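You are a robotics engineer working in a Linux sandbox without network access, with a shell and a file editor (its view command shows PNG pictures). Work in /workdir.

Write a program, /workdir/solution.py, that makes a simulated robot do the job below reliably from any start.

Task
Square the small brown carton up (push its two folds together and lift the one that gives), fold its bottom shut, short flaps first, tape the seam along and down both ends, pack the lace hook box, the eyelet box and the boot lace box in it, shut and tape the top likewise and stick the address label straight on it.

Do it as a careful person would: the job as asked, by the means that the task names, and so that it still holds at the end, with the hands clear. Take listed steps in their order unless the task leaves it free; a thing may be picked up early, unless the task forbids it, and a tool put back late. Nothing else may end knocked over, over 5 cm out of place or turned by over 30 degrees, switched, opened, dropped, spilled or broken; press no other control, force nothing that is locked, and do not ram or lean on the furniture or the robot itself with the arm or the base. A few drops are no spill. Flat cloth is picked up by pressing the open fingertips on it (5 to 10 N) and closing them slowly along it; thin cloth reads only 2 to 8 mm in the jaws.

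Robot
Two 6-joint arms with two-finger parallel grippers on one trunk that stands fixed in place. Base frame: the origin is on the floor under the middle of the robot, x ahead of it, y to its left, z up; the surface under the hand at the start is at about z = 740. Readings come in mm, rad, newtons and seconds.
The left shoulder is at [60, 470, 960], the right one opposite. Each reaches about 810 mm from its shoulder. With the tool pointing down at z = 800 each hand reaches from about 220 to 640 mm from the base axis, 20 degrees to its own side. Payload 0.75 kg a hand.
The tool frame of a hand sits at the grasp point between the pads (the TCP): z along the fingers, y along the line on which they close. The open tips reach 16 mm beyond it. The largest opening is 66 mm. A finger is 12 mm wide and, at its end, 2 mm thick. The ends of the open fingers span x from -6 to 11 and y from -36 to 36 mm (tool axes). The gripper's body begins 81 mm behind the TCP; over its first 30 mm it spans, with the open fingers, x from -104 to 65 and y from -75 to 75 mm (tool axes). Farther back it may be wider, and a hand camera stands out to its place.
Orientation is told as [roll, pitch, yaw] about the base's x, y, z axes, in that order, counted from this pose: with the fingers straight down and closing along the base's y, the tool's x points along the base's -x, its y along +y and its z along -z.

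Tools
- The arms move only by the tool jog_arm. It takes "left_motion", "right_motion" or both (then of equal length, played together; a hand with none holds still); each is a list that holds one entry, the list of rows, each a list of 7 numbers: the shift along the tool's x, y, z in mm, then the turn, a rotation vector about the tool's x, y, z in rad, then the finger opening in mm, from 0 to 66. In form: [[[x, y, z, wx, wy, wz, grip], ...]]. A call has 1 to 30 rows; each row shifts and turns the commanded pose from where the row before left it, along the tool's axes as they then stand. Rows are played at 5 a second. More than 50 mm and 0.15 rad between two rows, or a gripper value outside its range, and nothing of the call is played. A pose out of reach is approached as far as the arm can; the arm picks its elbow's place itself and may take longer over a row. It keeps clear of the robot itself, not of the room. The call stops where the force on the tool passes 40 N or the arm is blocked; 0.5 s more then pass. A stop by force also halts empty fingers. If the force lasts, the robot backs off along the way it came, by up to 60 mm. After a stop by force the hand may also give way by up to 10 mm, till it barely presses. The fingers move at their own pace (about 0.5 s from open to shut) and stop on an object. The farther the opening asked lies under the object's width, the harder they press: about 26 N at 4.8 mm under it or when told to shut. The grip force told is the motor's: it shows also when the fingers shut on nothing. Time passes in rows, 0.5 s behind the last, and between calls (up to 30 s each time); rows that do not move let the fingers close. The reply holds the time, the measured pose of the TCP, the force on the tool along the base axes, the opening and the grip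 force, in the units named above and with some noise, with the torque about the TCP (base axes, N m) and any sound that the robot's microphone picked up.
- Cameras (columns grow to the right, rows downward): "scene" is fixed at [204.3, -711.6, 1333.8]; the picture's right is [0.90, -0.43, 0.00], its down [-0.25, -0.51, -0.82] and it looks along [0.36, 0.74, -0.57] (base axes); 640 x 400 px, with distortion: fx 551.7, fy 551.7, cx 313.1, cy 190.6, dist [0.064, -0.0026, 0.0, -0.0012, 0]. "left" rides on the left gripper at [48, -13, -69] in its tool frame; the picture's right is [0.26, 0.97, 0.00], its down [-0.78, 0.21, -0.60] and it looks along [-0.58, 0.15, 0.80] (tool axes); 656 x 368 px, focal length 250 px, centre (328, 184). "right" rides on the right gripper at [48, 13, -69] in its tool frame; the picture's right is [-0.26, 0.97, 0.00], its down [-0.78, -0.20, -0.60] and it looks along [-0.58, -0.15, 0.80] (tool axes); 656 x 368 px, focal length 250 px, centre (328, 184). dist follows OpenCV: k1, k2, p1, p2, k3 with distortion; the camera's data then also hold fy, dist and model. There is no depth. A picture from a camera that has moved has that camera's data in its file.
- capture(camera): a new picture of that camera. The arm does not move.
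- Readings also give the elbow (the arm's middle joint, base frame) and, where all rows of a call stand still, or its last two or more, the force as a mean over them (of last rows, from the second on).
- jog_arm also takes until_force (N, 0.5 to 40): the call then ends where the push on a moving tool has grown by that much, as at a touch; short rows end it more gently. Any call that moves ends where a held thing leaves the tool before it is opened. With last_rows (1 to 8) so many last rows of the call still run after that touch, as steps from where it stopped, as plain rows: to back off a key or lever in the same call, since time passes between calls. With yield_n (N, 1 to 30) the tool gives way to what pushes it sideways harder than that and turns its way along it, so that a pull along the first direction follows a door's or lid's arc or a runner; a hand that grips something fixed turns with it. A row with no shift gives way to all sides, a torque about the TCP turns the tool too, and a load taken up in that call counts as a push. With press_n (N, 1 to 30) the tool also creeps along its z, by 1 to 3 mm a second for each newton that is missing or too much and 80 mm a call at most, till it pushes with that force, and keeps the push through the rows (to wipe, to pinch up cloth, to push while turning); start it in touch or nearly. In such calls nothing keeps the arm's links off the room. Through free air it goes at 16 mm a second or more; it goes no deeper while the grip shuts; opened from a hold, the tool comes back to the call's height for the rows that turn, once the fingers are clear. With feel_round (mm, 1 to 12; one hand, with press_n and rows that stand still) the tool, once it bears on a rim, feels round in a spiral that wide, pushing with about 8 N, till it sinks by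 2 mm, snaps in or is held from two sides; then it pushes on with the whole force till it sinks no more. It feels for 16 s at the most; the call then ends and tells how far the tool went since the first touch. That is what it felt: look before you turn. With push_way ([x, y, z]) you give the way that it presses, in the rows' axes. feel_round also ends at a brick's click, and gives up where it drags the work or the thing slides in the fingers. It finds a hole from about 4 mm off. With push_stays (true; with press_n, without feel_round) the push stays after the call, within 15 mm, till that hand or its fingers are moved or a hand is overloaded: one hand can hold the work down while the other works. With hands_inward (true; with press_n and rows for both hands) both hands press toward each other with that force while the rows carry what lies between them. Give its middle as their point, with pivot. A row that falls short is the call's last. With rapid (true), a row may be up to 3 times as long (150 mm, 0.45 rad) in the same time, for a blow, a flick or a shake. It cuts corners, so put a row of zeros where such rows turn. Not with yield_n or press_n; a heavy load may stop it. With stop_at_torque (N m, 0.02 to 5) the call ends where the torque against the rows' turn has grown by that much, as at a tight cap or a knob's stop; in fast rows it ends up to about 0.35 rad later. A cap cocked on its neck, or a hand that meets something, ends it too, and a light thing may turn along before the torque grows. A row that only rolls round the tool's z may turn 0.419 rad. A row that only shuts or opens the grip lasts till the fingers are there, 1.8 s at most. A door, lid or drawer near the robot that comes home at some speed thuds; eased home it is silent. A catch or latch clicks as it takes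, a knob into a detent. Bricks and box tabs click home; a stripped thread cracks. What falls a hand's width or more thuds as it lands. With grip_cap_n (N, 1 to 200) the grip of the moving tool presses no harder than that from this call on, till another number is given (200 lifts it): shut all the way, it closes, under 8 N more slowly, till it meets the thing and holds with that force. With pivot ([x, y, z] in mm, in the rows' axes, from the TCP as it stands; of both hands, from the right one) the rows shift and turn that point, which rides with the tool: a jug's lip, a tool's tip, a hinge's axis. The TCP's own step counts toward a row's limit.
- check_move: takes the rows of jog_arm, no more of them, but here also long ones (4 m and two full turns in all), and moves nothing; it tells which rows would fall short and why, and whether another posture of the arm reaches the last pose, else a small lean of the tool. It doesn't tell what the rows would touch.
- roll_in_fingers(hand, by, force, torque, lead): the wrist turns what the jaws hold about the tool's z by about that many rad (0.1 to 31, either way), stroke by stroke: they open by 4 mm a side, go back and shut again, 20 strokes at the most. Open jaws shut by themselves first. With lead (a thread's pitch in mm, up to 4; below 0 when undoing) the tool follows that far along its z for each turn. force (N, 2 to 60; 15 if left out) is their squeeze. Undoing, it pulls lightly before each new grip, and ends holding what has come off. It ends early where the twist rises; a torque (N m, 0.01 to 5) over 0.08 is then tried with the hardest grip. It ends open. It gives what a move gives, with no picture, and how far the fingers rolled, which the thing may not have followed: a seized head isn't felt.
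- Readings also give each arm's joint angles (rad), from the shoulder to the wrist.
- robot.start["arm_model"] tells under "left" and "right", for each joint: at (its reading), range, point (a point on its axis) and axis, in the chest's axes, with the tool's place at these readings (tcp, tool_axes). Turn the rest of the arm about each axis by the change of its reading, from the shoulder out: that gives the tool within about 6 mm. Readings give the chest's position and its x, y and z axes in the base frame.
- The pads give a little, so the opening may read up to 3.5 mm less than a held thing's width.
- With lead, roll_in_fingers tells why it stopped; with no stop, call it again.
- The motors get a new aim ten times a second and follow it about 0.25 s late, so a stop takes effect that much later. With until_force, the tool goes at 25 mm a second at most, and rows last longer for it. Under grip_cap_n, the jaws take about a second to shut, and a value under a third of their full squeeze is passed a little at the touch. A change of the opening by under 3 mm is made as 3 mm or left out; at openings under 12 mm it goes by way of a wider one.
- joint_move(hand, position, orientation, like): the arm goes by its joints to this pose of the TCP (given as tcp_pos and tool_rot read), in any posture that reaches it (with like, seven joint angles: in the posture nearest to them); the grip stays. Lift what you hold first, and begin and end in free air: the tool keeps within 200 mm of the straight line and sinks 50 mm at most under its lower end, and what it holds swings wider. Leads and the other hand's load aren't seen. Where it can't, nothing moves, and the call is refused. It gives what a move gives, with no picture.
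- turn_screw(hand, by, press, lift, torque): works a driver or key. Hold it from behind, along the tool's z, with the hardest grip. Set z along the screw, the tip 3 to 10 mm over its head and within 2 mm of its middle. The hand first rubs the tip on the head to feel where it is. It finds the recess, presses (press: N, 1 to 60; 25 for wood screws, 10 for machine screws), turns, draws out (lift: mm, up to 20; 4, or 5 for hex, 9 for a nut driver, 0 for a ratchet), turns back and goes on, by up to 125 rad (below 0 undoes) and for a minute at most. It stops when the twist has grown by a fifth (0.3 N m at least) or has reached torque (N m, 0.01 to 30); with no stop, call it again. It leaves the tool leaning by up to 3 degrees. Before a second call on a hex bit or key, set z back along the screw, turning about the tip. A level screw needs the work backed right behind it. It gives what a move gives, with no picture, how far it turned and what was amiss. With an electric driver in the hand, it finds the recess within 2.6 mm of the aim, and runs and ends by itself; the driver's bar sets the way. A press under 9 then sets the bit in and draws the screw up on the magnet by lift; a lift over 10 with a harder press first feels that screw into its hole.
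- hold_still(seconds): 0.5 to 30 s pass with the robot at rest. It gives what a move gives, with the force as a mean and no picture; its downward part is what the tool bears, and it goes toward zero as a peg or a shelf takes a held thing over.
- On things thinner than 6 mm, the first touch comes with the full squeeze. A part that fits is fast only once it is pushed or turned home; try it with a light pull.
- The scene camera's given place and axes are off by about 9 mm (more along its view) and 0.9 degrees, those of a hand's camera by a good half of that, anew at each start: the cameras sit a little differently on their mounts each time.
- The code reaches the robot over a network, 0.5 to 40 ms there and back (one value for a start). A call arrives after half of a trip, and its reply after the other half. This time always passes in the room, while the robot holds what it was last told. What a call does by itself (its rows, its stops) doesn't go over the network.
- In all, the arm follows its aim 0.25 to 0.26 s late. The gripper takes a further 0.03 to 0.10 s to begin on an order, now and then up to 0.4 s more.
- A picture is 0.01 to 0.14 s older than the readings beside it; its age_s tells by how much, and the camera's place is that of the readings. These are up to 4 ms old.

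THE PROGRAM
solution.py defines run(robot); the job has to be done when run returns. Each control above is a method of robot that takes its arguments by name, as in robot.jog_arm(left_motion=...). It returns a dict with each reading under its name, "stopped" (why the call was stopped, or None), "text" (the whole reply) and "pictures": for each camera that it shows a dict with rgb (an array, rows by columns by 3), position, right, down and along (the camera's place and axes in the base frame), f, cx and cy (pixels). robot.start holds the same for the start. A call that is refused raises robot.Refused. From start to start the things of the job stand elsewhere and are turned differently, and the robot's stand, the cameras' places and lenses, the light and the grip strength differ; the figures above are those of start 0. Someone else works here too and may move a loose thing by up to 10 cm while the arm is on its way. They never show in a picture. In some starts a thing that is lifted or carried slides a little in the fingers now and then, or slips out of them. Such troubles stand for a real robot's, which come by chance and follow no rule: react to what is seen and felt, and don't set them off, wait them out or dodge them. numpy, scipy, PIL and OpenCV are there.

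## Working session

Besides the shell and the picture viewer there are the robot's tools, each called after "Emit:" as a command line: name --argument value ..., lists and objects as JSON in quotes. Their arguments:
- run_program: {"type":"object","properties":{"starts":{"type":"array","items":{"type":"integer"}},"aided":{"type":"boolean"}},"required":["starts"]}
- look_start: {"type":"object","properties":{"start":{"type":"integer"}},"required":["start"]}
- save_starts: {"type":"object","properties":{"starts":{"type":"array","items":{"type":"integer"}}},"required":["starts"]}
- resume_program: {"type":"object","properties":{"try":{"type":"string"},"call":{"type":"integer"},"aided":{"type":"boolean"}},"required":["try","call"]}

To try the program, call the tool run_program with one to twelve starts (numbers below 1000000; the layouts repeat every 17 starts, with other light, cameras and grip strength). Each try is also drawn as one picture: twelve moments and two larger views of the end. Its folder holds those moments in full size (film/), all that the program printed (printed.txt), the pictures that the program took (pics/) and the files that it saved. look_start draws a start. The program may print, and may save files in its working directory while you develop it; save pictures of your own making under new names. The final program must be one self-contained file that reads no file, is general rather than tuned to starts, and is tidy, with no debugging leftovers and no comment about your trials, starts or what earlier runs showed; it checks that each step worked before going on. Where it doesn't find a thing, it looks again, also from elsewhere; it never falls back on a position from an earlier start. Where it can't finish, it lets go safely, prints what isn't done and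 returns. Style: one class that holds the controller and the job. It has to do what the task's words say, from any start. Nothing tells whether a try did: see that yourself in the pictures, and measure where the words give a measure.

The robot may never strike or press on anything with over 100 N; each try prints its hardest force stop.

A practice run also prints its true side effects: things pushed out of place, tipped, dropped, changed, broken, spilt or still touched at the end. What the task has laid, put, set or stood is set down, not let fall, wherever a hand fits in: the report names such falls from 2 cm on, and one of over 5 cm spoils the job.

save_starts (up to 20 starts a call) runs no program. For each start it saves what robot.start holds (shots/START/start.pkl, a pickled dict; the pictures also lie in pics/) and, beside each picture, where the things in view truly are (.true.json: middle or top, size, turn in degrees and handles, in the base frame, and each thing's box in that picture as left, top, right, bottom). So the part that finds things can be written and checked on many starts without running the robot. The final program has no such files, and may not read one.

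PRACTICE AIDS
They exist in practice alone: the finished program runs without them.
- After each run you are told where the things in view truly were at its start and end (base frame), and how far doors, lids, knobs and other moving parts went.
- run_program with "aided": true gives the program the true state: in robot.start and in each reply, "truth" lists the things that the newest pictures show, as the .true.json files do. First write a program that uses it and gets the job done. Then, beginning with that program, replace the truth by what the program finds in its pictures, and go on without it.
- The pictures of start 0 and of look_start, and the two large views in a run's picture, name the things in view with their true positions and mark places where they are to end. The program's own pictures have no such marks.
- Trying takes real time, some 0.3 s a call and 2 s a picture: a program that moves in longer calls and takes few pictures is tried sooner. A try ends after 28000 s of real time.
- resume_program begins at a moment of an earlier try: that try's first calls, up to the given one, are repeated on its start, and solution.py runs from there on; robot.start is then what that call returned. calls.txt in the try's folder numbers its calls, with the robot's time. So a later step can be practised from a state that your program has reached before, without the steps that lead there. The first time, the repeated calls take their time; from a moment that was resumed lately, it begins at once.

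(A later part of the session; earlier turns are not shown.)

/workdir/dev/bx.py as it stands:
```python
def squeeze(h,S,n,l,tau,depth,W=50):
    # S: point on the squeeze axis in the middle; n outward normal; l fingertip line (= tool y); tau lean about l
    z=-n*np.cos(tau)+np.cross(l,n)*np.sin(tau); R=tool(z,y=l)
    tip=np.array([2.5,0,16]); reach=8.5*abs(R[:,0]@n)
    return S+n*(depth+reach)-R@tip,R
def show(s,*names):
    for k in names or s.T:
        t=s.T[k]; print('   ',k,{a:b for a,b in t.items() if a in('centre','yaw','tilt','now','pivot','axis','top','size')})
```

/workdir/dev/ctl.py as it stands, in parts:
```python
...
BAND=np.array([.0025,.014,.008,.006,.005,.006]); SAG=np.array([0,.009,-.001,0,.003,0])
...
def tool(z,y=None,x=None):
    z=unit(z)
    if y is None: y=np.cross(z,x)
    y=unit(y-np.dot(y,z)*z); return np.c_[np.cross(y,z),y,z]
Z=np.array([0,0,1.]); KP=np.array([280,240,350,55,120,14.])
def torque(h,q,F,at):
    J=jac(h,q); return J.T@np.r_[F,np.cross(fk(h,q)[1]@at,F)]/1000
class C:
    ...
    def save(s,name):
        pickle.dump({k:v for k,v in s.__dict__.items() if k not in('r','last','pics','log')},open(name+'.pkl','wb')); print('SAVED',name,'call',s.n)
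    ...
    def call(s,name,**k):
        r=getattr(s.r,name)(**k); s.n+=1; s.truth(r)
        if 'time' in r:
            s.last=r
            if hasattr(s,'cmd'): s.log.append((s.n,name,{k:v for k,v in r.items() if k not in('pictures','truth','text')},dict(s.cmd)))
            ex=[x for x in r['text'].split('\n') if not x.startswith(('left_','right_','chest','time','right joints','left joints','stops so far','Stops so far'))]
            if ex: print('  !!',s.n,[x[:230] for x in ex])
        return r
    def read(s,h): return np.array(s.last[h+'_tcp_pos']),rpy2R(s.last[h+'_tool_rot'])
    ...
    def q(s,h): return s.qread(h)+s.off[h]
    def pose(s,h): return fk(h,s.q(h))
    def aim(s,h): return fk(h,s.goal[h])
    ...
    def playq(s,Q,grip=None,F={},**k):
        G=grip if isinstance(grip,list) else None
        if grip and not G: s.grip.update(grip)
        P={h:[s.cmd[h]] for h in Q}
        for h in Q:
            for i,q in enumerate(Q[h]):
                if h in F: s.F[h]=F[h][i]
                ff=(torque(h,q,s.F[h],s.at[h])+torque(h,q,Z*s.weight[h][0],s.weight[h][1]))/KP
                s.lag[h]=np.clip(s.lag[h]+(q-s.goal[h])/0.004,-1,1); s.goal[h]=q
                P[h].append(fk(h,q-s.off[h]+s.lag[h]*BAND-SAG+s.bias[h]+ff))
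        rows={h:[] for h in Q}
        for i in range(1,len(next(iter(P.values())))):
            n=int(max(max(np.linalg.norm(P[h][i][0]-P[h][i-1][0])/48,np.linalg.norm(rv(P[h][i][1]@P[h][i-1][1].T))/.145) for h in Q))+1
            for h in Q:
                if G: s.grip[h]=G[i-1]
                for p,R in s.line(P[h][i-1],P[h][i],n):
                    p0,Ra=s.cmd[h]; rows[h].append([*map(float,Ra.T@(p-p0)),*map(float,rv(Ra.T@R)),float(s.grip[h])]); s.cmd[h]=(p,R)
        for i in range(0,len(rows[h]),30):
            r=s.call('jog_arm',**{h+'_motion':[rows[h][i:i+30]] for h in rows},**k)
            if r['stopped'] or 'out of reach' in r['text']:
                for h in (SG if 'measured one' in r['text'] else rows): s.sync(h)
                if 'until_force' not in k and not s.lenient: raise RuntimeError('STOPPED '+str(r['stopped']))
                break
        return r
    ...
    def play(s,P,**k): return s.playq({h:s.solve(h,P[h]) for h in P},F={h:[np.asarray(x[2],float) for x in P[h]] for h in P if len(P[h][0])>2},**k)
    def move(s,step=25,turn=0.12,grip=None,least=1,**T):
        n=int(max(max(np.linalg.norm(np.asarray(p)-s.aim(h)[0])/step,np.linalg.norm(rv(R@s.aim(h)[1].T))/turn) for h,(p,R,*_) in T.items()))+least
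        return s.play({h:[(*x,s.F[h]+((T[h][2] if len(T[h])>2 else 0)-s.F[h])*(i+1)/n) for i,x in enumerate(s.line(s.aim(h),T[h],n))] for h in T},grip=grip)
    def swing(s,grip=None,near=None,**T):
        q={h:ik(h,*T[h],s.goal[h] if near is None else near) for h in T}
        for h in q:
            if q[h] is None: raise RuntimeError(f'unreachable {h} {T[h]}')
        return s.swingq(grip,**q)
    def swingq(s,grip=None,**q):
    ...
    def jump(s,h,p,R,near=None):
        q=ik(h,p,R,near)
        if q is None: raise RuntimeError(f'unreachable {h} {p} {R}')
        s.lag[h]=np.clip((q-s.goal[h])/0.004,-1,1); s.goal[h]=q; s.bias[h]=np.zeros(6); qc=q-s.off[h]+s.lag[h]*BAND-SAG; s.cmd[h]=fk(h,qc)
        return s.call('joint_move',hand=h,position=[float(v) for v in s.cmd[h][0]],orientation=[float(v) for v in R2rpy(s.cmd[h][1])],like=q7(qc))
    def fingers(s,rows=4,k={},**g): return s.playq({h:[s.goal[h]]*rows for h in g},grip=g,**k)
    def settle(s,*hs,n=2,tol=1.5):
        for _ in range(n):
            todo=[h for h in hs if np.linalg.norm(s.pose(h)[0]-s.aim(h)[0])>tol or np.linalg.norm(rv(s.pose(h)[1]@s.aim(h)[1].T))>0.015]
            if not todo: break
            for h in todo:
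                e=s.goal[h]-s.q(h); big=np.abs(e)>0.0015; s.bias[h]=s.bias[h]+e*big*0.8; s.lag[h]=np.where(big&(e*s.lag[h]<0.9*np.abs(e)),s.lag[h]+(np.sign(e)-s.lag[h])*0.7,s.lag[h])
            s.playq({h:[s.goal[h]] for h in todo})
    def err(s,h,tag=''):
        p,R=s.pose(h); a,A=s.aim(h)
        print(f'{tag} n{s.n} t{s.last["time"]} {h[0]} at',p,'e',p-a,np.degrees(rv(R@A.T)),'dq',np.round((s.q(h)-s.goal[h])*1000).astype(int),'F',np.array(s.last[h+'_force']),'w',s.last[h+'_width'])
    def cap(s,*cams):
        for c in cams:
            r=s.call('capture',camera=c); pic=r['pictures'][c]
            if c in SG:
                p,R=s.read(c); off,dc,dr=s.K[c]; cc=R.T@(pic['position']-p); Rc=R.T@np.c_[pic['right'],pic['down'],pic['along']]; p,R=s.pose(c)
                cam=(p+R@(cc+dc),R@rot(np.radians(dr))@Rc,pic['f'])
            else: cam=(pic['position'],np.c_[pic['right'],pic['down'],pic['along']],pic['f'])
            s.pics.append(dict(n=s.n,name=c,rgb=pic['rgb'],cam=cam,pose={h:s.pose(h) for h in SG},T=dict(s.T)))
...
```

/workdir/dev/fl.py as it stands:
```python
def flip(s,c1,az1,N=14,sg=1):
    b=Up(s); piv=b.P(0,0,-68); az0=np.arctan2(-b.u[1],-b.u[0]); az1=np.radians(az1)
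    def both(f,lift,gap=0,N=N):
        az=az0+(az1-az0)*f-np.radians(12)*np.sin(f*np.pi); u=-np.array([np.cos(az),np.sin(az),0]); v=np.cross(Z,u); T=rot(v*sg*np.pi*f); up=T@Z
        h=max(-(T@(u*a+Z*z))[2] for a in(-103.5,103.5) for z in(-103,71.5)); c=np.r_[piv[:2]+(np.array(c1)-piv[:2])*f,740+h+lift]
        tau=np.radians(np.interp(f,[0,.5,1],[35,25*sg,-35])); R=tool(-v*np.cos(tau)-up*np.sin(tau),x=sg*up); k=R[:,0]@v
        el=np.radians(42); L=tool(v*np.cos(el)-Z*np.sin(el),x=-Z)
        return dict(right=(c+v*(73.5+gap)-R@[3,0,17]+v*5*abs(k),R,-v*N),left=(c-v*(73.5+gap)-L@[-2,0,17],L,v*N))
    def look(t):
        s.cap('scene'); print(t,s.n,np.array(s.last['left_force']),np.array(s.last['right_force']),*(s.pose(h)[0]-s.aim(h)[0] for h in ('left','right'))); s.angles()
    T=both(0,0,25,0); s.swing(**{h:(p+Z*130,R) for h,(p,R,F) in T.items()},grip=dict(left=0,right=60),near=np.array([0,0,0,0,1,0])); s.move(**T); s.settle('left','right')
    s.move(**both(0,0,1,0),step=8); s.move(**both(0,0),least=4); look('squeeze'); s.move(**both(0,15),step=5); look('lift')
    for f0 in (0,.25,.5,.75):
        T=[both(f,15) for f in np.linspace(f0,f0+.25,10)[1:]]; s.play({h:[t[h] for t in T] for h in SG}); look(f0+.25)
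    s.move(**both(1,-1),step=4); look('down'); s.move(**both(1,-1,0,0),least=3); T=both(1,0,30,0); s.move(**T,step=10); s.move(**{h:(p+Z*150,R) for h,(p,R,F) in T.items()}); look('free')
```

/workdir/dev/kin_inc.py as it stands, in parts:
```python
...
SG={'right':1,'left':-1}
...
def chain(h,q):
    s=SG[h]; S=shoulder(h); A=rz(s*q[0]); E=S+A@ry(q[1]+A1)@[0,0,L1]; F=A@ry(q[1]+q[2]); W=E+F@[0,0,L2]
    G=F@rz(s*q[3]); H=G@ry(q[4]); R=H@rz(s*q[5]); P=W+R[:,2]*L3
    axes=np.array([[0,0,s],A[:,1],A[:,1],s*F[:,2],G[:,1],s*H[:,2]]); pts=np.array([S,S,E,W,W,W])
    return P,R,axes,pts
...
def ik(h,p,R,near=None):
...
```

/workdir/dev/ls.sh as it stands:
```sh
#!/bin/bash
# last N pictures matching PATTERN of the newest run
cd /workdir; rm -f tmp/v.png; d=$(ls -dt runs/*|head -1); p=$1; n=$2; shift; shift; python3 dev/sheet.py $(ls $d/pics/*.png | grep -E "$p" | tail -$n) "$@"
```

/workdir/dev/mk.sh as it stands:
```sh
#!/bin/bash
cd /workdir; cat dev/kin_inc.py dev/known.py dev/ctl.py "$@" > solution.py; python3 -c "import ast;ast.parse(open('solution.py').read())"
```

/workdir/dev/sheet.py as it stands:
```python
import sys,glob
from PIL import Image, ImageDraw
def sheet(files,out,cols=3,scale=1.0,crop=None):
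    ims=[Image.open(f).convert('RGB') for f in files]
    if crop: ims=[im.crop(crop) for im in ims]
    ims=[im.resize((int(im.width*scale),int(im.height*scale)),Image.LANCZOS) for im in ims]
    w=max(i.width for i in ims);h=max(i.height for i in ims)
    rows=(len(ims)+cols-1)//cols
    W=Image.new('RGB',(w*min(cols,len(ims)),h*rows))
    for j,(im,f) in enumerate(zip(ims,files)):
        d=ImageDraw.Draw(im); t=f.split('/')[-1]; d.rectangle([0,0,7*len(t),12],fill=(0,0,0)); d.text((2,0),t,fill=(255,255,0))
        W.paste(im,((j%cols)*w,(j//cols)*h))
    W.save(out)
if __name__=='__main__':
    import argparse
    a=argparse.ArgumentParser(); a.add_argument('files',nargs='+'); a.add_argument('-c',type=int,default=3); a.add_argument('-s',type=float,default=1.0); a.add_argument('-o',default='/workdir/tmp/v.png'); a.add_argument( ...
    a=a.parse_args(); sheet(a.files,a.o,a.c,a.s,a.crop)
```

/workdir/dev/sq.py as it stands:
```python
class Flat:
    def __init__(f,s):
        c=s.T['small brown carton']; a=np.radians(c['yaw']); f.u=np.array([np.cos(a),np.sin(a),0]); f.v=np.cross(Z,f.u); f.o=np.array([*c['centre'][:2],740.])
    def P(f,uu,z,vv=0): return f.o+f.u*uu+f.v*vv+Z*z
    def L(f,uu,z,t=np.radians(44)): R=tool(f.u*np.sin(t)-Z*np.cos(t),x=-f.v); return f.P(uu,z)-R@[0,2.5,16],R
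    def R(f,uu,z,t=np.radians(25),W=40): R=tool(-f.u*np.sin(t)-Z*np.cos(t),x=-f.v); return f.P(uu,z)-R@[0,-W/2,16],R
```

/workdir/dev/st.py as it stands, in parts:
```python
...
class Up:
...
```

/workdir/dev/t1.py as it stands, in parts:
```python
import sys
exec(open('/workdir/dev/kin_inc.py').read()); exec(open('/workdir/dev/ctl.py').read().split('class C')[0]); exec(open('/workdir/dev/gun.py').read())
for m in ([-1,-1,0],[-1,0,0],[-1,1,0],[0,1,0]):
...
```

```bash
cd /workdir
python3 - <<'X'
s=open('/workdir/dev/ctl.py').read()
s=s.replace("def torque(h,q,F,at):","""def slack(h,q,lag):
    P,R,a,p=chain(h,q); S,E,W=p[0],p[2],p[3]; G=np.zeros(6)
    for pt,upto,w in (((S+E)/2,2,8),((E+W)/2,3,9),(W+R[:,2]*90-R[:,0]*15,6,9)): G[:upto]-=np.cross(a,pt-p)[:upto,2]*w/1000
    return (lag*[3.3,9+1.3*abs(G[1]),8,4.4,5,3.4]-G*[0,2.8,1.4,8,2.5,0])/1000
def torque(h,q,F,at):""")
s=s.replace("q-s.off[h]+s.lag[h]*BAND-SAG+s.bias[h]+ff","q-s.off[h]+slack(h,q,s.lag[h])+s.bias[h]+ff").replace("qc=q-s.off[h]+s.lag[h]*BAND-SAG;","qc=q-s.off[h]+slack(h,q,s.lag[h]);")
s=s.replace("    def fingers(","    def anchor(s):\n        for h in SG: p,R=s.aim(h); s.jump(h,p+Z*10,R,s.goal[h])\n    def fingers(")
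open('/workdir/dev/ctl.py','w').write(s)
s=open('/workdir/dev/fl.py').read()
s=s.replace("for f0 in (0,.25,.5,.75):\n        T=[both(f,15) for f in np.linspace(f0,f0+.25,10)[1:]]; s.play({h:[t[h] for t in T] for h in SG}); look(f0+.25)","for f0,f1 in ((0,.06),(.06,.12),(.12,.25),(.25,.5),(.5,.75),(.75,1)):\n        T=[both(f,22) for f in np.linspace(f0,f1,int((f1-f0)*40)+2)[1:]]; s.play({h:[t[h] for t in T] for h in SG}); look(f1)").replace("both(0,15)","both(0,22)").replace("N=14","N=18")
s=s.replace("L,v*N))","L,v*N))")
open('/workdir/dev/fl.py','w').write(s)
X
cat > dev/e23.py <<'X'
def job(robot,box):
    s=C(robot,state='/workdir/runs/046_start5/a.pkl'); box.append(s); s.anchor(); s.err('left'); s.err('right')
    flip(s,(354,-188),35); s.save('b')
X
dev/mk.sh dev/sq.py dev/bx.py dev/st.py dev/gun.py dev/fl.py dev/e23.py
```

```text
(no output)
```

Emit:
resume_program --try "046_start5" --call 247 --aided true

```text
start 5: the program ran to its end; ended at 439 s after 22 calls; force stops 1, the hardest at 45 N; side effects: findings is still touched; findings back bottom is still touched; picture: runs/048_start5/film.png
truly, at the start (base frame, mm): small brown carton middle [405.0, -157.0, 742.0], turned -93.0 degrees; lace hook box middle [316.0, 203.0, 766.0], turned -86.0 degrees; small brown carton inside top [361.0, -155.0, 813.0], turned -93.0 degrees; eyelet box middle [321.0, 117.0, 765.0], turned -86.0 degrees; boot lace box middle [327.0, 33.0, 764.0], turned -86.0 degrees; address label middle [461.0, 171.0, 815.0], turned -101.0 degrees; small brown carton back wall middle [398.0, -297.0, 751.0], turned to 178.0 degrees (shut 90.0, open 0.0); small brown carton left wall middle [407.0, -127.0, 748.0], turned to 2.0 degrees (shut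 90.0, open 0.0); small brown carton left bottom flap middle [325.0, -122.0, 748.0], turned to 0.0 degrees (shut 90.0, open 0.0); small brown carton front bottom flap middle [319.0, -152.0, 742.0], turned to 0.0 degrees (shut 90.0, open 0.0); small brown carton back bottom flap middle [312.0, -292.0, 751.0], turned to 0.0 degrees (shut 90.0, open 0.0); small brown carton right wall middle [396.0, -327.0, 744.0], turned to 2.0 degrees (shut 90.0, open 0.0); small brown carton right bottom flap middle [314.0, -322.0, 744.0], turned to -0.0 degrees (shut 90.0, open 0.0); small brown carton left top flap middle [489.0, -131.0, 748.0], turned to 0.0 degrees (shut 90.0, open 0.0); small brown carton front top flap middle [492.0, -162.0, 742.0], turned to 0.0 degrees (shut 90.0, open 0.0); small brown carton back top flap middle [484.0, -301.0, 751.0], turned to 0.0 degrees (shut 90.0, open 0.0)
truly, at the end (base frame, mm): small brown carton middle [325.0, -151.0, 919.0], turned -137.0 degrees; lace hook box middle [316.0, 203.0, 766.0], turned -86.0 degrees; small brown carton inside top [382.0, -213.0, 912.0], turned -137.0 degrees; boot lace box middle [326.0, 34.0, 764.0], turned -86.0 degrees; address label middle [461.0, 171.0, 815.0], turned -101.0 degrees; small brown carton back bottom flap middle [402.0, -239.0, 895.0], turned to 90.2 degrees (shut 90.0, open 0.0); small brown carton back wall middle [401.0, -238.0, 834.0], turned to 91.4 degrees (shut 90.0, open 0.0); small brown carton front bottom flap middle [365.0, -194.0, 938.0], turned to 90.3 degrees (shut 90.0, open 0.0); small brown carton right bottom flap middle [334.0, -260.0, 913.0], turned to 90.0 degrees (shut 90.0, open 0.0); small brown carton right wall middle [288.0, -264.0, 876.0], turned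 to 88.6 degrees (shut 90.0, open 0.0); small brown carton left top flap middle [405.0, -90.0, 810.0], turned to 0.1 degrees (shut 90.0, open 0.0); small brown carton right top flap middle [256.0, -227.0, 810.0], turned to 1.3 degrees (shut 90.0, open 0.0); small brown carton back top flap middle [364.0, -198.0, 767.0], turned to 6.9 degrees (shut 90.0, open 0.0); goods board middle [321.0, 119.0, 744.0], turned -86.0 degrees; red tape gun middle [479.0, -553.0, 769.0], turned -14.0 degrees; carton leaflet middle [741.0, -184.0, 873.0], turned -81.0 degrees
truly, parts that move: small brown carton back wall turns from 90 (shut) to 0 (open) degrees: 178 at the start, 91.4 to 178 on the way, 91.4 at the end; small brown carton left wall turns from 90 (shut) to 0 (open) degrees: 2 at the start, 2 to 88.6 on the way, 88.6 at the end; small brown carton left bottom flap turns from 90 (shut) to 0 (open) degrees: 0 at the start, 0 to 0 on the way, 0 at the end; small brown carton front bottom flap turns from 90 (shut) to 0 (open) degrees: 0 at the start, 0 to 90.3 on the way, 90.3 at the end; small brown carton back bottom flap turns from 90 (shut) to 0 (open) degrees: 0 at the start, 0 to 90.3 on the way, 90.2 at the end; small brown carton right wall turns from 90 (shut) to 0 (open) degrees: 2 at the start, 2 to 88.6 on the way, 88.6 at the end; small brown carton right bottom flap turns from 90 (shut) to 0 (open) degrees: -0 at the start, -0 to 90 on the way, 90 at the end; small brown carton left top flap turns from 90 (shut) to 0 (open) degrees: 0 at the start, 0 to 0.1 on the way, 0.1 at the end
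 n249 t415.3 l at [309.7 -76.1 994. ] e [-0.3  0.2 -3.3] [ 0.5  0.3 -0.2] dq [ -1   4  -1  23   3 -24] F [-0.6 -0.3 -7.9] w 50.0
 n249 t415.3 r at [ 379.2 -480.5 1014.2] e [-0.8 -0.5  4.2] [ 0.1 -0.3 -0.1] dq [-3 -9 -5  1  8 -2] F [-2.9 -1.1 -7.2] w 54.4
squeeze 256 [-13.4  25.3   5.1] [ 14.1 -14.6  -5.1] [ 0.4 -0.6  0.2] [ 2.7 -2.2  2.4]
    W 88.6 {'leftB': 90, 'frontB': 90, 'backB': 90, 'rightB': 90, 'frontT': 5} [315.0, -129.0, 861.0] -144.0 88
lift 258 [-7.9 11.3 -8.6] [  8.3 -12.6  -5.7] [-0.4 -0.9 -3. ] [ 2.3 -2.1  2.9]
    W 88.6 {'leftB': 90, 'frontB': 90, 'backB': 90, 'rightB': 90, 'frontT': 5} [315.0, -129.0, 861.0] -143.0 86
0.06 260 [-7.3 -1.2 -4.9] [ 22.5 -11.7  -4. ] [-1.8 -3.5  1.2] [ 3.6 -3.6  1.3]
    W 88.6 {'leftB': 90, 'frontB': 90, 'backB': 90, 'rightB': 90, 'frontT': 5} [317.0, -131.0, 861.0] -146.0 89
0.12 262 [-3.8 -3.5 -3.2] [ 22.4 -13.4  -4.4] [ 0.1 -3.3  4.1] [ 3.7 -4.6  0.6]
    W 88.6 {'leftB': 90, 'frontB': 90, 'backB': 90, 'rightB': 90, 'frontT': 5} [319.0, -131.0, 861.0] -149.0 90
0.25 264 [-0.8  5.5 -1.8] [ 12.9 -11.5  -8.1] [10.3  1.3  9.9] [-3.4 -1.3 -3.3]
    W 88.6 {'leftB': 90, 'frontB': 90, 'backB': 90, 'rightB': 90, 'frontT': 5} [345.0, -117.0, 884.0] -166.0 99
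0.5 266 [-3.3 10.4 10.6] [ -0.6 -15.1  12.7] [ 9.  -4.4 21.2] [ 3.6 -4.3  5.2]
    W 88.6 {'leftB': 90, 'frontB': 90, 'backB': 90, 'rightB': 90, 'frontT': 5, 'backT': 11} [344.0, -134.0, 903.0] -159.0 113
0.75 268 [-6.4 10.8  4.7] [ 0.3 -9.1  7.1] [-1.  -8.8 24.9] [ 3.8 -0.3  0.4]
    W 88.6 {'leftB': 90, 'frontB': 90, 'backB': 90, 'rightB': 90, 'frontT': 5, 'backT': 10} [322.0, -137.0, 913.0] -148.0 115
  !! 269 ['stopped in row 10 (right hand): the force on the tool passed its limit at 45 N (the readings are from after the stop); the commanded pose is now the measured one']
ERR STOPPED stopped in row 10 (right hand): the force on the tool passed its limit at 45 N (the readings are from after the stop); the commanded pose is now the measured one
```

```bash
cd /workdir; dev/ls.sh 'scene' 10 -c 5 -s 0.7 --crop 90 30 460 400
```

```text
(no output)
```

View /workdir/tmp/v.png

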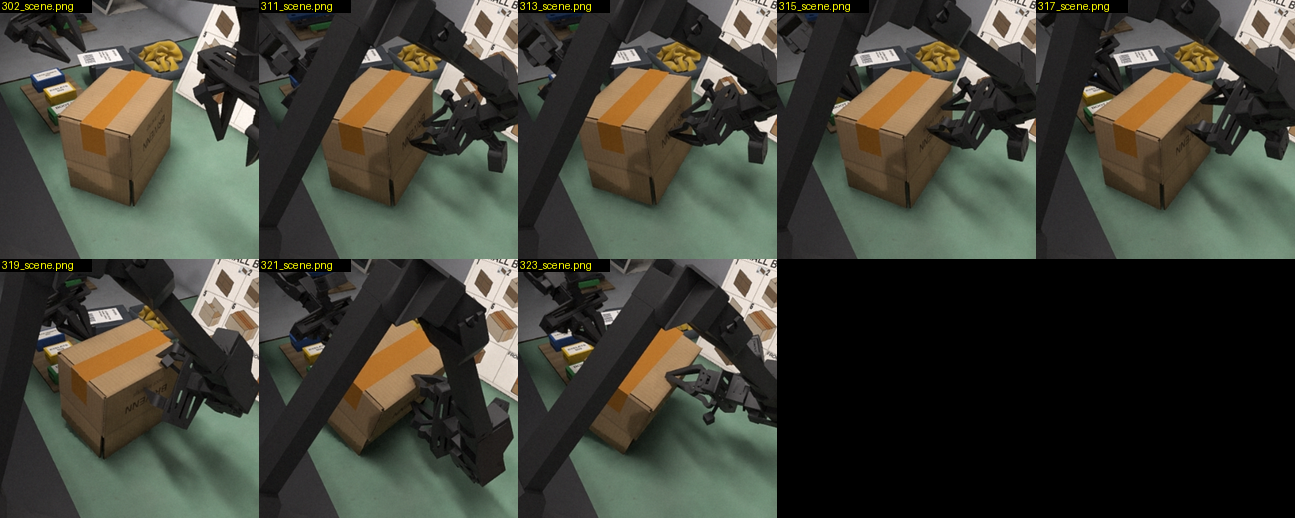

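```bash
cd /workdir; cat > dev/e25.py <<'X'
def job(robot,box):
    s=C(robot,state='/workdir/runs/046_start5/a.pkl'); box.append(s); s.anchor()
    def both(tl,tr,z,gap=0,N=0):
        out={}
        for h,sg,t in (('left',1,tl),('right',-1,tr)):
            t=np.radians(t); n=b.v*sg; R=tool(n*np.cos(t)-Z*np.sin(t),x=sg*-Z); out[h]=(b.P(0,0,z)-n*(73.5+gap)-R@[3,0,17]-n*5*abs(R[:,0]@n),R,n*N)
        return out
    def look(t):
        s.cap('scene','left'); print(t,s.n,b.v@s.last['left_force'],b.v@s.last['right_force'],*(s.pose(h)[0]-s.aim(h)[0] for h in ('left','right')),s.T['small brown carton']['centre'],s.T['back wall']['centre'],np.degrees(s.q('left')[4]))
    for tl,tr in ((55,35),(10,10),(0,0)):
        s.cap('scene'); b=Up(s); T=both(tl,tr,-35,25); s.swing(**{h:(p+Z*90,R) for h,(p,R,F) in T.items()},grip=dict(left=60,right=60),near=None if tl!=10 else np.array([0,0,0,0,-1,0])) if tl!=10 else s.swingq(left=ik('left',T['left'][0]+Z*90,T['left'][1],np.array([0,0,0,0,-1,0])))
        s.move(**T); s.settle('left','right'); s.move(**both(tl,tr,-35,1),step=8); s.move(**both(tl,tr,-35,0,15),least=4); look('squeeze')
        s.move(**both(tl,tr,-5,0,15),step=4); look('lift'); s.call('hold_still',seconds=3); look('held')
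        s.move(**both(tl,tr,-35,0,15),step=5); s.move(**both(tl,tr,-35,25),step=5)
X
dev/mk.sh dev/sq.py dev/bx.py dev/st.py dev/gun.py dev/fl.py dev/e25.py
```

```text
(no output)
```

Emit:
resume_program --try "046_start5" --call 247 --aided true

```text
start 5: the program ran to its end; ended at 468 s after 53 calls; force stops 0; side effects: none; picture: runs/049_start5/film.png
truly, at the start (base frame, mm): small brown carton middle [405.0, -157.0, 742.0], turned -93.0 degrees; lace hook box middle [316.0, 203.0, 766.0], turned -86.0 degrees; small brown carton inside top [361.0, -155.0, 813.0], turned -93.0 degrees; eyelet box middle [321.0, 117.0, 765.0], turned -86.0 degrees; boot lace box middle [327.0, 33.0, 764.0], turned -86.0 degrees; address label middle [461.0, 171.0, 815.0], turned -101.0 degrees; small brown carton back wall middle [398.0, -297.0, 751.0], turned to 178.0 degrees (shut 90.0, open 0.0); small brown carton left wall middle [407.0, -127.0, 748.0], turned to 2.0 degrees (shut 90.0, open 0.0); small brown carton left bottom flap middle [325.0, -122.0, 748.0], turned to 0.0 degrees (shut 90.0, open 0.0); small brown carton front bottom flap middle [319.0, -152.0, 742.0], turned to 0.0 degrees (shut 90.0, open 0.0); small brown carton back bottom flap middle [312.0, -292.0, 751.0], turned to 0.0 degrees (shut 90.0, open 0.0); small brown carton right wall middle [396.0, -327.0, 744.0], turned to 2.0 degrees (shut 90.0, open 0.0); small brown carton right bottom flap middle [314.0, -322.0, 744.0], turned to -0.0 degrees (shut 90.0, open 0.0); small brown carton left top flap middle [489.0, -131.0, 748.0], turned to 0.0 degrees (shut 90.0, open 0.0); small brown carton front top flap middle [492.0, -162.0, 742.0], turned to 0.0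 degrees (shut 90.0, open 0.0); small brown carton back top flap middle [484.0, -301.0, 751.0], turned to 0.0 degrees (shut 90.0, open 0.0)
truly, at the end (base frame, mm): small brown carton middle [315.0, -129.0, 861.0], turned -143.0 degrees; lace hook box middle [316.0, 203.0, 766.0], turned -86.0 degrees; eyelet box middle [321.0, 117.0, 765.0], turned -86.0 degrees; boot lace box middle [326.0, 34.0, 764.0], turned -86.0 degrees; address label middle [461.0, 171.0, 815.0], turned -101.0 degrees; small brown carton back wall middle [398.0, -245.0, 861.0], turned to 91.4 degrees (shut 90.0, open 0.0); small brown carton front bottom flap middle [336.0, -157.0, 912.0], turned to 90.2 degrees (shut 90.0, open 0.0); small brown carton back bottom flap middle [377.0, -217.0, 912.0], turned to 90.0 degrees (shut 90.0, open 0.0); small brown carton back top flap middle [398.0, -246.0, 775.0], turned to -0.3 degrees (shut 90.0, open 0.0); small brown carton front top flap middle [314.0, -128.0, 775.0], turned to -0.6 degrees (shut 90.0, open 0.0); small brown carton right bottom flap middle [304.0, -227.0, 908.0], turned to 89.9 degrees (shut 90.0, open 0.0); small brown carton right wall middle [275.0, -248.0, 861.0], turned to 88.6 degrees (shut 90.0, open 0.0); small brown carton left wall middle [438.0, -126.0, 861.0], turned to 88.6 degrees (shut 90.0, open 0.0); small brown carton right top flap middle [275.0, -248.0, 779.0], turned to 0.1 degrees (shut 90.0, open 0.0); goods board middle [321.0, 119.0, 744.0], turned -86.0 degrees; red tape gun middle [479.0, -553.0, 769.0], turned -14.0 degrees
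truly, parts that move: small brown carton back wall turns from 90 (shut) to 0 (open) degrees: 178 at the start, 91.4 to 178 on the way, 91.4 at the end; small brown carton left wall turns from 90 (shut) to 0 (open) degrees: 2 at the start, 2 to 88.6 on the way, 88.6 at the end; small brown carton left bottom flap turns from 90 (shut) to 0 (open) degrees: 0 at the start, 0 to 0 on the way, 0 at the end; small brown carton front bottom flap turns from 90 (shut) to 0 (open) degrees: 0 at the start, 0 to 90.3 on the way, 90.2 at the end; small brown carton back bottom flap turns from 90 (shut) to 0 (open) degrees: 0 at the start, 0 to 90.3 on the way, 90 at the end; small brown carton right wall turns from 90 (shut) to 0 (open) degrees: 2 at the start, 2 to 88.6 on the way, 88.6 at the end; small brown carton right bottom flap turns from 90 (shut) to 0 (open) degrees: -0 at the start, -0 to 90 on the way, 89.9 at the end; small brown carton left top flap turns from 90 (shut) to 0 (open) degrees: 0 at the start, 0 to 0 on the way, 0 at the end
squeeze 258 -36.06501110924479 20.506378294528794 [-0.3  0.7 -0.9] [ 1.3 -2.3  3.2] [315.0, -129.0, 861.0] [398.0, -246.0, 864.0] 39.65607628449623
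lift 261 -17.217594064625477 13.221010445649117 [-0.5 -0.1 -8.1] [ 1.3 -1.7  4.7] [316.0, -131.0, 861.0] [400.0, -248.0, 871.0] 43.340811384999746
held 264 -12.381875481976143 14.859916275616015 [-0.7 -0.9 -5. ] [ 2.6 -2.   6.5] [317.0, -132.0, 861.0] [400.0, -248.0, 870.0] 43.41070792328504
squeeze 275 -27.367077179705884 17.95339636736751 [ 2.2  0.5 -1.9] [ 1.3 -2.6  1.8] [316.0, -131.0, 861.0] [400.0, -247.0, 862.0] -42.263915417511114
lift 278 2.8682756986904665 18.28533949009937 [ 1.5  0.8 -5.8] [ 0.4 -2.4  1.8] [316.0, -131.0, 888.0] [399.0, -247.0, 892.0] -39.65508675570639
held 281 0.23050780304113688 17.55975539357702 [ 1.1  1.1 -5.5] [-0.2 -1.7  2.5] [315.0, -130.0, 888.0] [399.0, -247.0, 892.0] -39.70677953123376
squeeze 292 -30.868203512704238 23.344372745813263 [ 1.1 -0.9 -1.8] [ 1.6 -3.1  0.9] [316.0, -131.0, 861.0] [400.0, -248.0, 862.0] -55.597520662062635
lift 295 1.3080980634816668 19.96474477369195 [ 0.8 -0.5 -4.3] [ 1.3 -2.8 -0.2] [316.0, -131.0, 889.0] [400.0, -248.0, 891.0] -53.29141408724124
held 298 -1.6074892263142684 18.339844211181422 [ 0.5 -0.1 -3.8] [ 1.  -2.3  0.4] [316.0, -131.0, 889.0] [399.0, -248.0, 892.0] -53.26641868392568
```

```bash
cd /workdir
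python3 - <<'X'
s=open('dev/e25.py').read()
a=s.index("    for tl,tr in")
s=s[:a]+"""    for tl,tr in ((14,14),(19,19),(25,25)):
        s.cap('scene'); b=Up(s); T=both(tl,tr,-35,25)
        if tl==14: s.swing(right=(T['right'][0]+Z*110,T['right'][1]),grip=dict(left=0,right=60)); s.swingq(left=ik('left',T['left'][0]+Z*90,T['left'][1],np.array([0,0,0,0,-1,0])))
        s.move(**T); s.settle('left','right'); s.move(**both(tl,tr,-35,1),step=8); s.move(**both(tl,tr,-35,0,15),least=4)
        s.move(**both(tl,tr,-5,0,15),step=4); s.call('hold_still',seconds=2); look(tl)
        s.move(**both(tl,tr,-35,0,15),step=5); s.move(**both(tl,tr,-35,25),step=5)
"""
open('dev/e25.py','w').write(s)
X
dev/mk.sh dev/sq.py dev/bx.py dev/st.py dev/gun.py dev/fl.py dev/e25.py
```

```text
(no output)
```

Emit:
resume_program --try "046_start5" --call 247 --aided true

```text
start 5: the program ran to its end; ended at 461 s after 36 calls; force stops 0; side effects: none; picture: runs/050_start5/film.png
truly, at the start (base frame, mm): small brown carton middle [405.0, -157.0, 742.0], turned -93.0 degrees; lace hook box middle [316.0, 203.0, 766.0], turned -86.0 degrees; small brown carton inside top [361.0, -155.0, 813.0], turned -93.0 degrees; eyelet box middle [321.0, 117.0, 765.0], turned -86.0 degrees; boot lace box middle [327.0, 33.0, 764.0], turned -86.0 degrees; address label middle [461.0, 171.0, 815.0], turned -101.0 degrees; small brown carton back wall middle [398.0, -297.0, 751.0], turned to 178.0 degrees (shut 90.0, open 0.0); small brown carton left wall middle [407.0, -127.0, 748.0], turned to 2.0 degrees (shut 90.0, open 0.0); small brown carton left bottom flap middle [325.0, -122.0, 748.0], turned to 0.0 degrees (shut 90.0, open 0.0); small brown carton front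 bottom flap middle [319.0, -152.0, 742.0], turned to 0.0 degrees (shut 90.0, open 0.0); small brown carton back bottom flap middle [312.0, -292.0, 751.0], turned to 0.0 degrees (shut 90.0, open 0.0); small brown carton right wall middle [396.0, -327.0, 744.0], turned to 2.0 degrees (shut 90.0, open 0.0); small brown carton right bottom flap middle [314.0, -322.0, 744.0], turned to -0.0 degrees (shut 90.0, open 0.0); small brown carton left top flap middle [489.0, -131.0, 748.0], turned to 0.0 degrees (shut 90.0, open 0.0); small brown carton front top flap middle [492.0, -162.0, 742.0], turned to 0.0 degrees (shut 90.0, open 0.0); small brown carton back top flap middle [484.0, -301.0, 751.0], turned to 0.0 degrees (shut 90.0, open 0.0)
truly, at the end (base frame, mm): small brown carton middle [317.0, -129.0, 861.0], turned -143.0 degrees; small brown carton inside top [361.0, -186.0, 906.0], turned -143.0 degrees; eyelet box middle [321.0, 117.0, 765.0], turned -86.0 degrees; small brown carton back wall middle [402.0, -245.0, 861.0], turned to 91.4 degrees (shut 90.0, open 0.0); small brown carton front bottom flap middle [339.0, -157.0, 912.0], turned to 90.2 degrees (shut 90.0, open 0.0); small brown carton back bottom flap middle [380.0, -217.0, 912.0], turned to 90.1 degrees (shut 90.0, open 0.0); small brown carton back top flap middle [402.0, -244.0, 775.0], turned to 1.2 degrees (shut 90.0, open 0.0); small brown carton right bottom flap middle [308.0, -228.0, 908.0], turned to 89.9 degrees (shut 90.0, open 0.0); small brown carton right wall middle [279.0, -249.0, 861.0], turned to 88.6 degrees (shut 90.0, open 0.0); small brown carton right top flap middle [279.0, -249.0, 779.0], turned to 0.1 degrees (shut 90.0, open 0.0); goods board middle [321.0, 119.0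, 744.0], turned -86.0 degrees; red tape gun middle [479.0, -553.0, 769.0], turned -14.0 degrees; carton leaflet middle [741.0, -184.0, 873.0], turned -81.0 degrees; label feeder middle [486.0, 167.0, 777.0], turned -101.0 degrees
truly, parts that move: small brown carton back wall turns from 90 (shut) to 0 (open) degrees: 178 at the start, 91.4 to 178 on the way, 91.4 at the end; small brown carton left wall turns from 90 (shut) to 0 (open) degrees: 2 at the start, 2 to 88.6 on the way, 88.6 at the end; small brown carton left bottom flap turns from 90 (shut) to 0 (open) degrees: 0 at the start, 0 to 0 on the way, 0 at the end; small brown carton front bottom flap turns from 90 (shut) to 0 (open) degrees: 0 at the start, 0 to 90.3 on the way, 90.2 at the end; small brown carton back bottom flap turns from 90 (shut) to 0 (open) degrees: 0 at the start, 0 to 90.3 on the way, 90.1 at the end; small brown carton right wall turns from 90 (shut) to 0 (open) degrees: 2 at the start, 2 to 88.6 on the way, 88.6 at the end; small brown carton right bottom flap turns from 90 (shut) to 0 (open) degrees: -0 at the start, -0 to 90 on the way, 89.9 at the end; small brown carton left top flap turns from 90 (shut) to 0 (open) degrees: 0 at the start, 0 to 0 on the way, 0 at the end
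14 261 -2.6699388630517986 18.457936503318567 [-0.6 -1.7 -1.7] [ 0.7 -3.3  2.1] [314.0, -131.0, 889.0] [398.0, -247.0, 893.0] -34.06220677114537
19 271 -10.499972930255165 13.314498271613422 [ 0.2 -2.7 11.3] [-0.  -0.2  5.9] [316.0, -129.0, 861.0] [399.0, -246.0, 861.0] -27.281470636265922
25 281 -13.664233723038338 14.942050539114007 [-3.1 -2.8  0.4] [ 1.6 -2.3  2. ] [319.0, -132.0, 861.0] [403.0, -248.0, 864.0] -20.430656491791627
```

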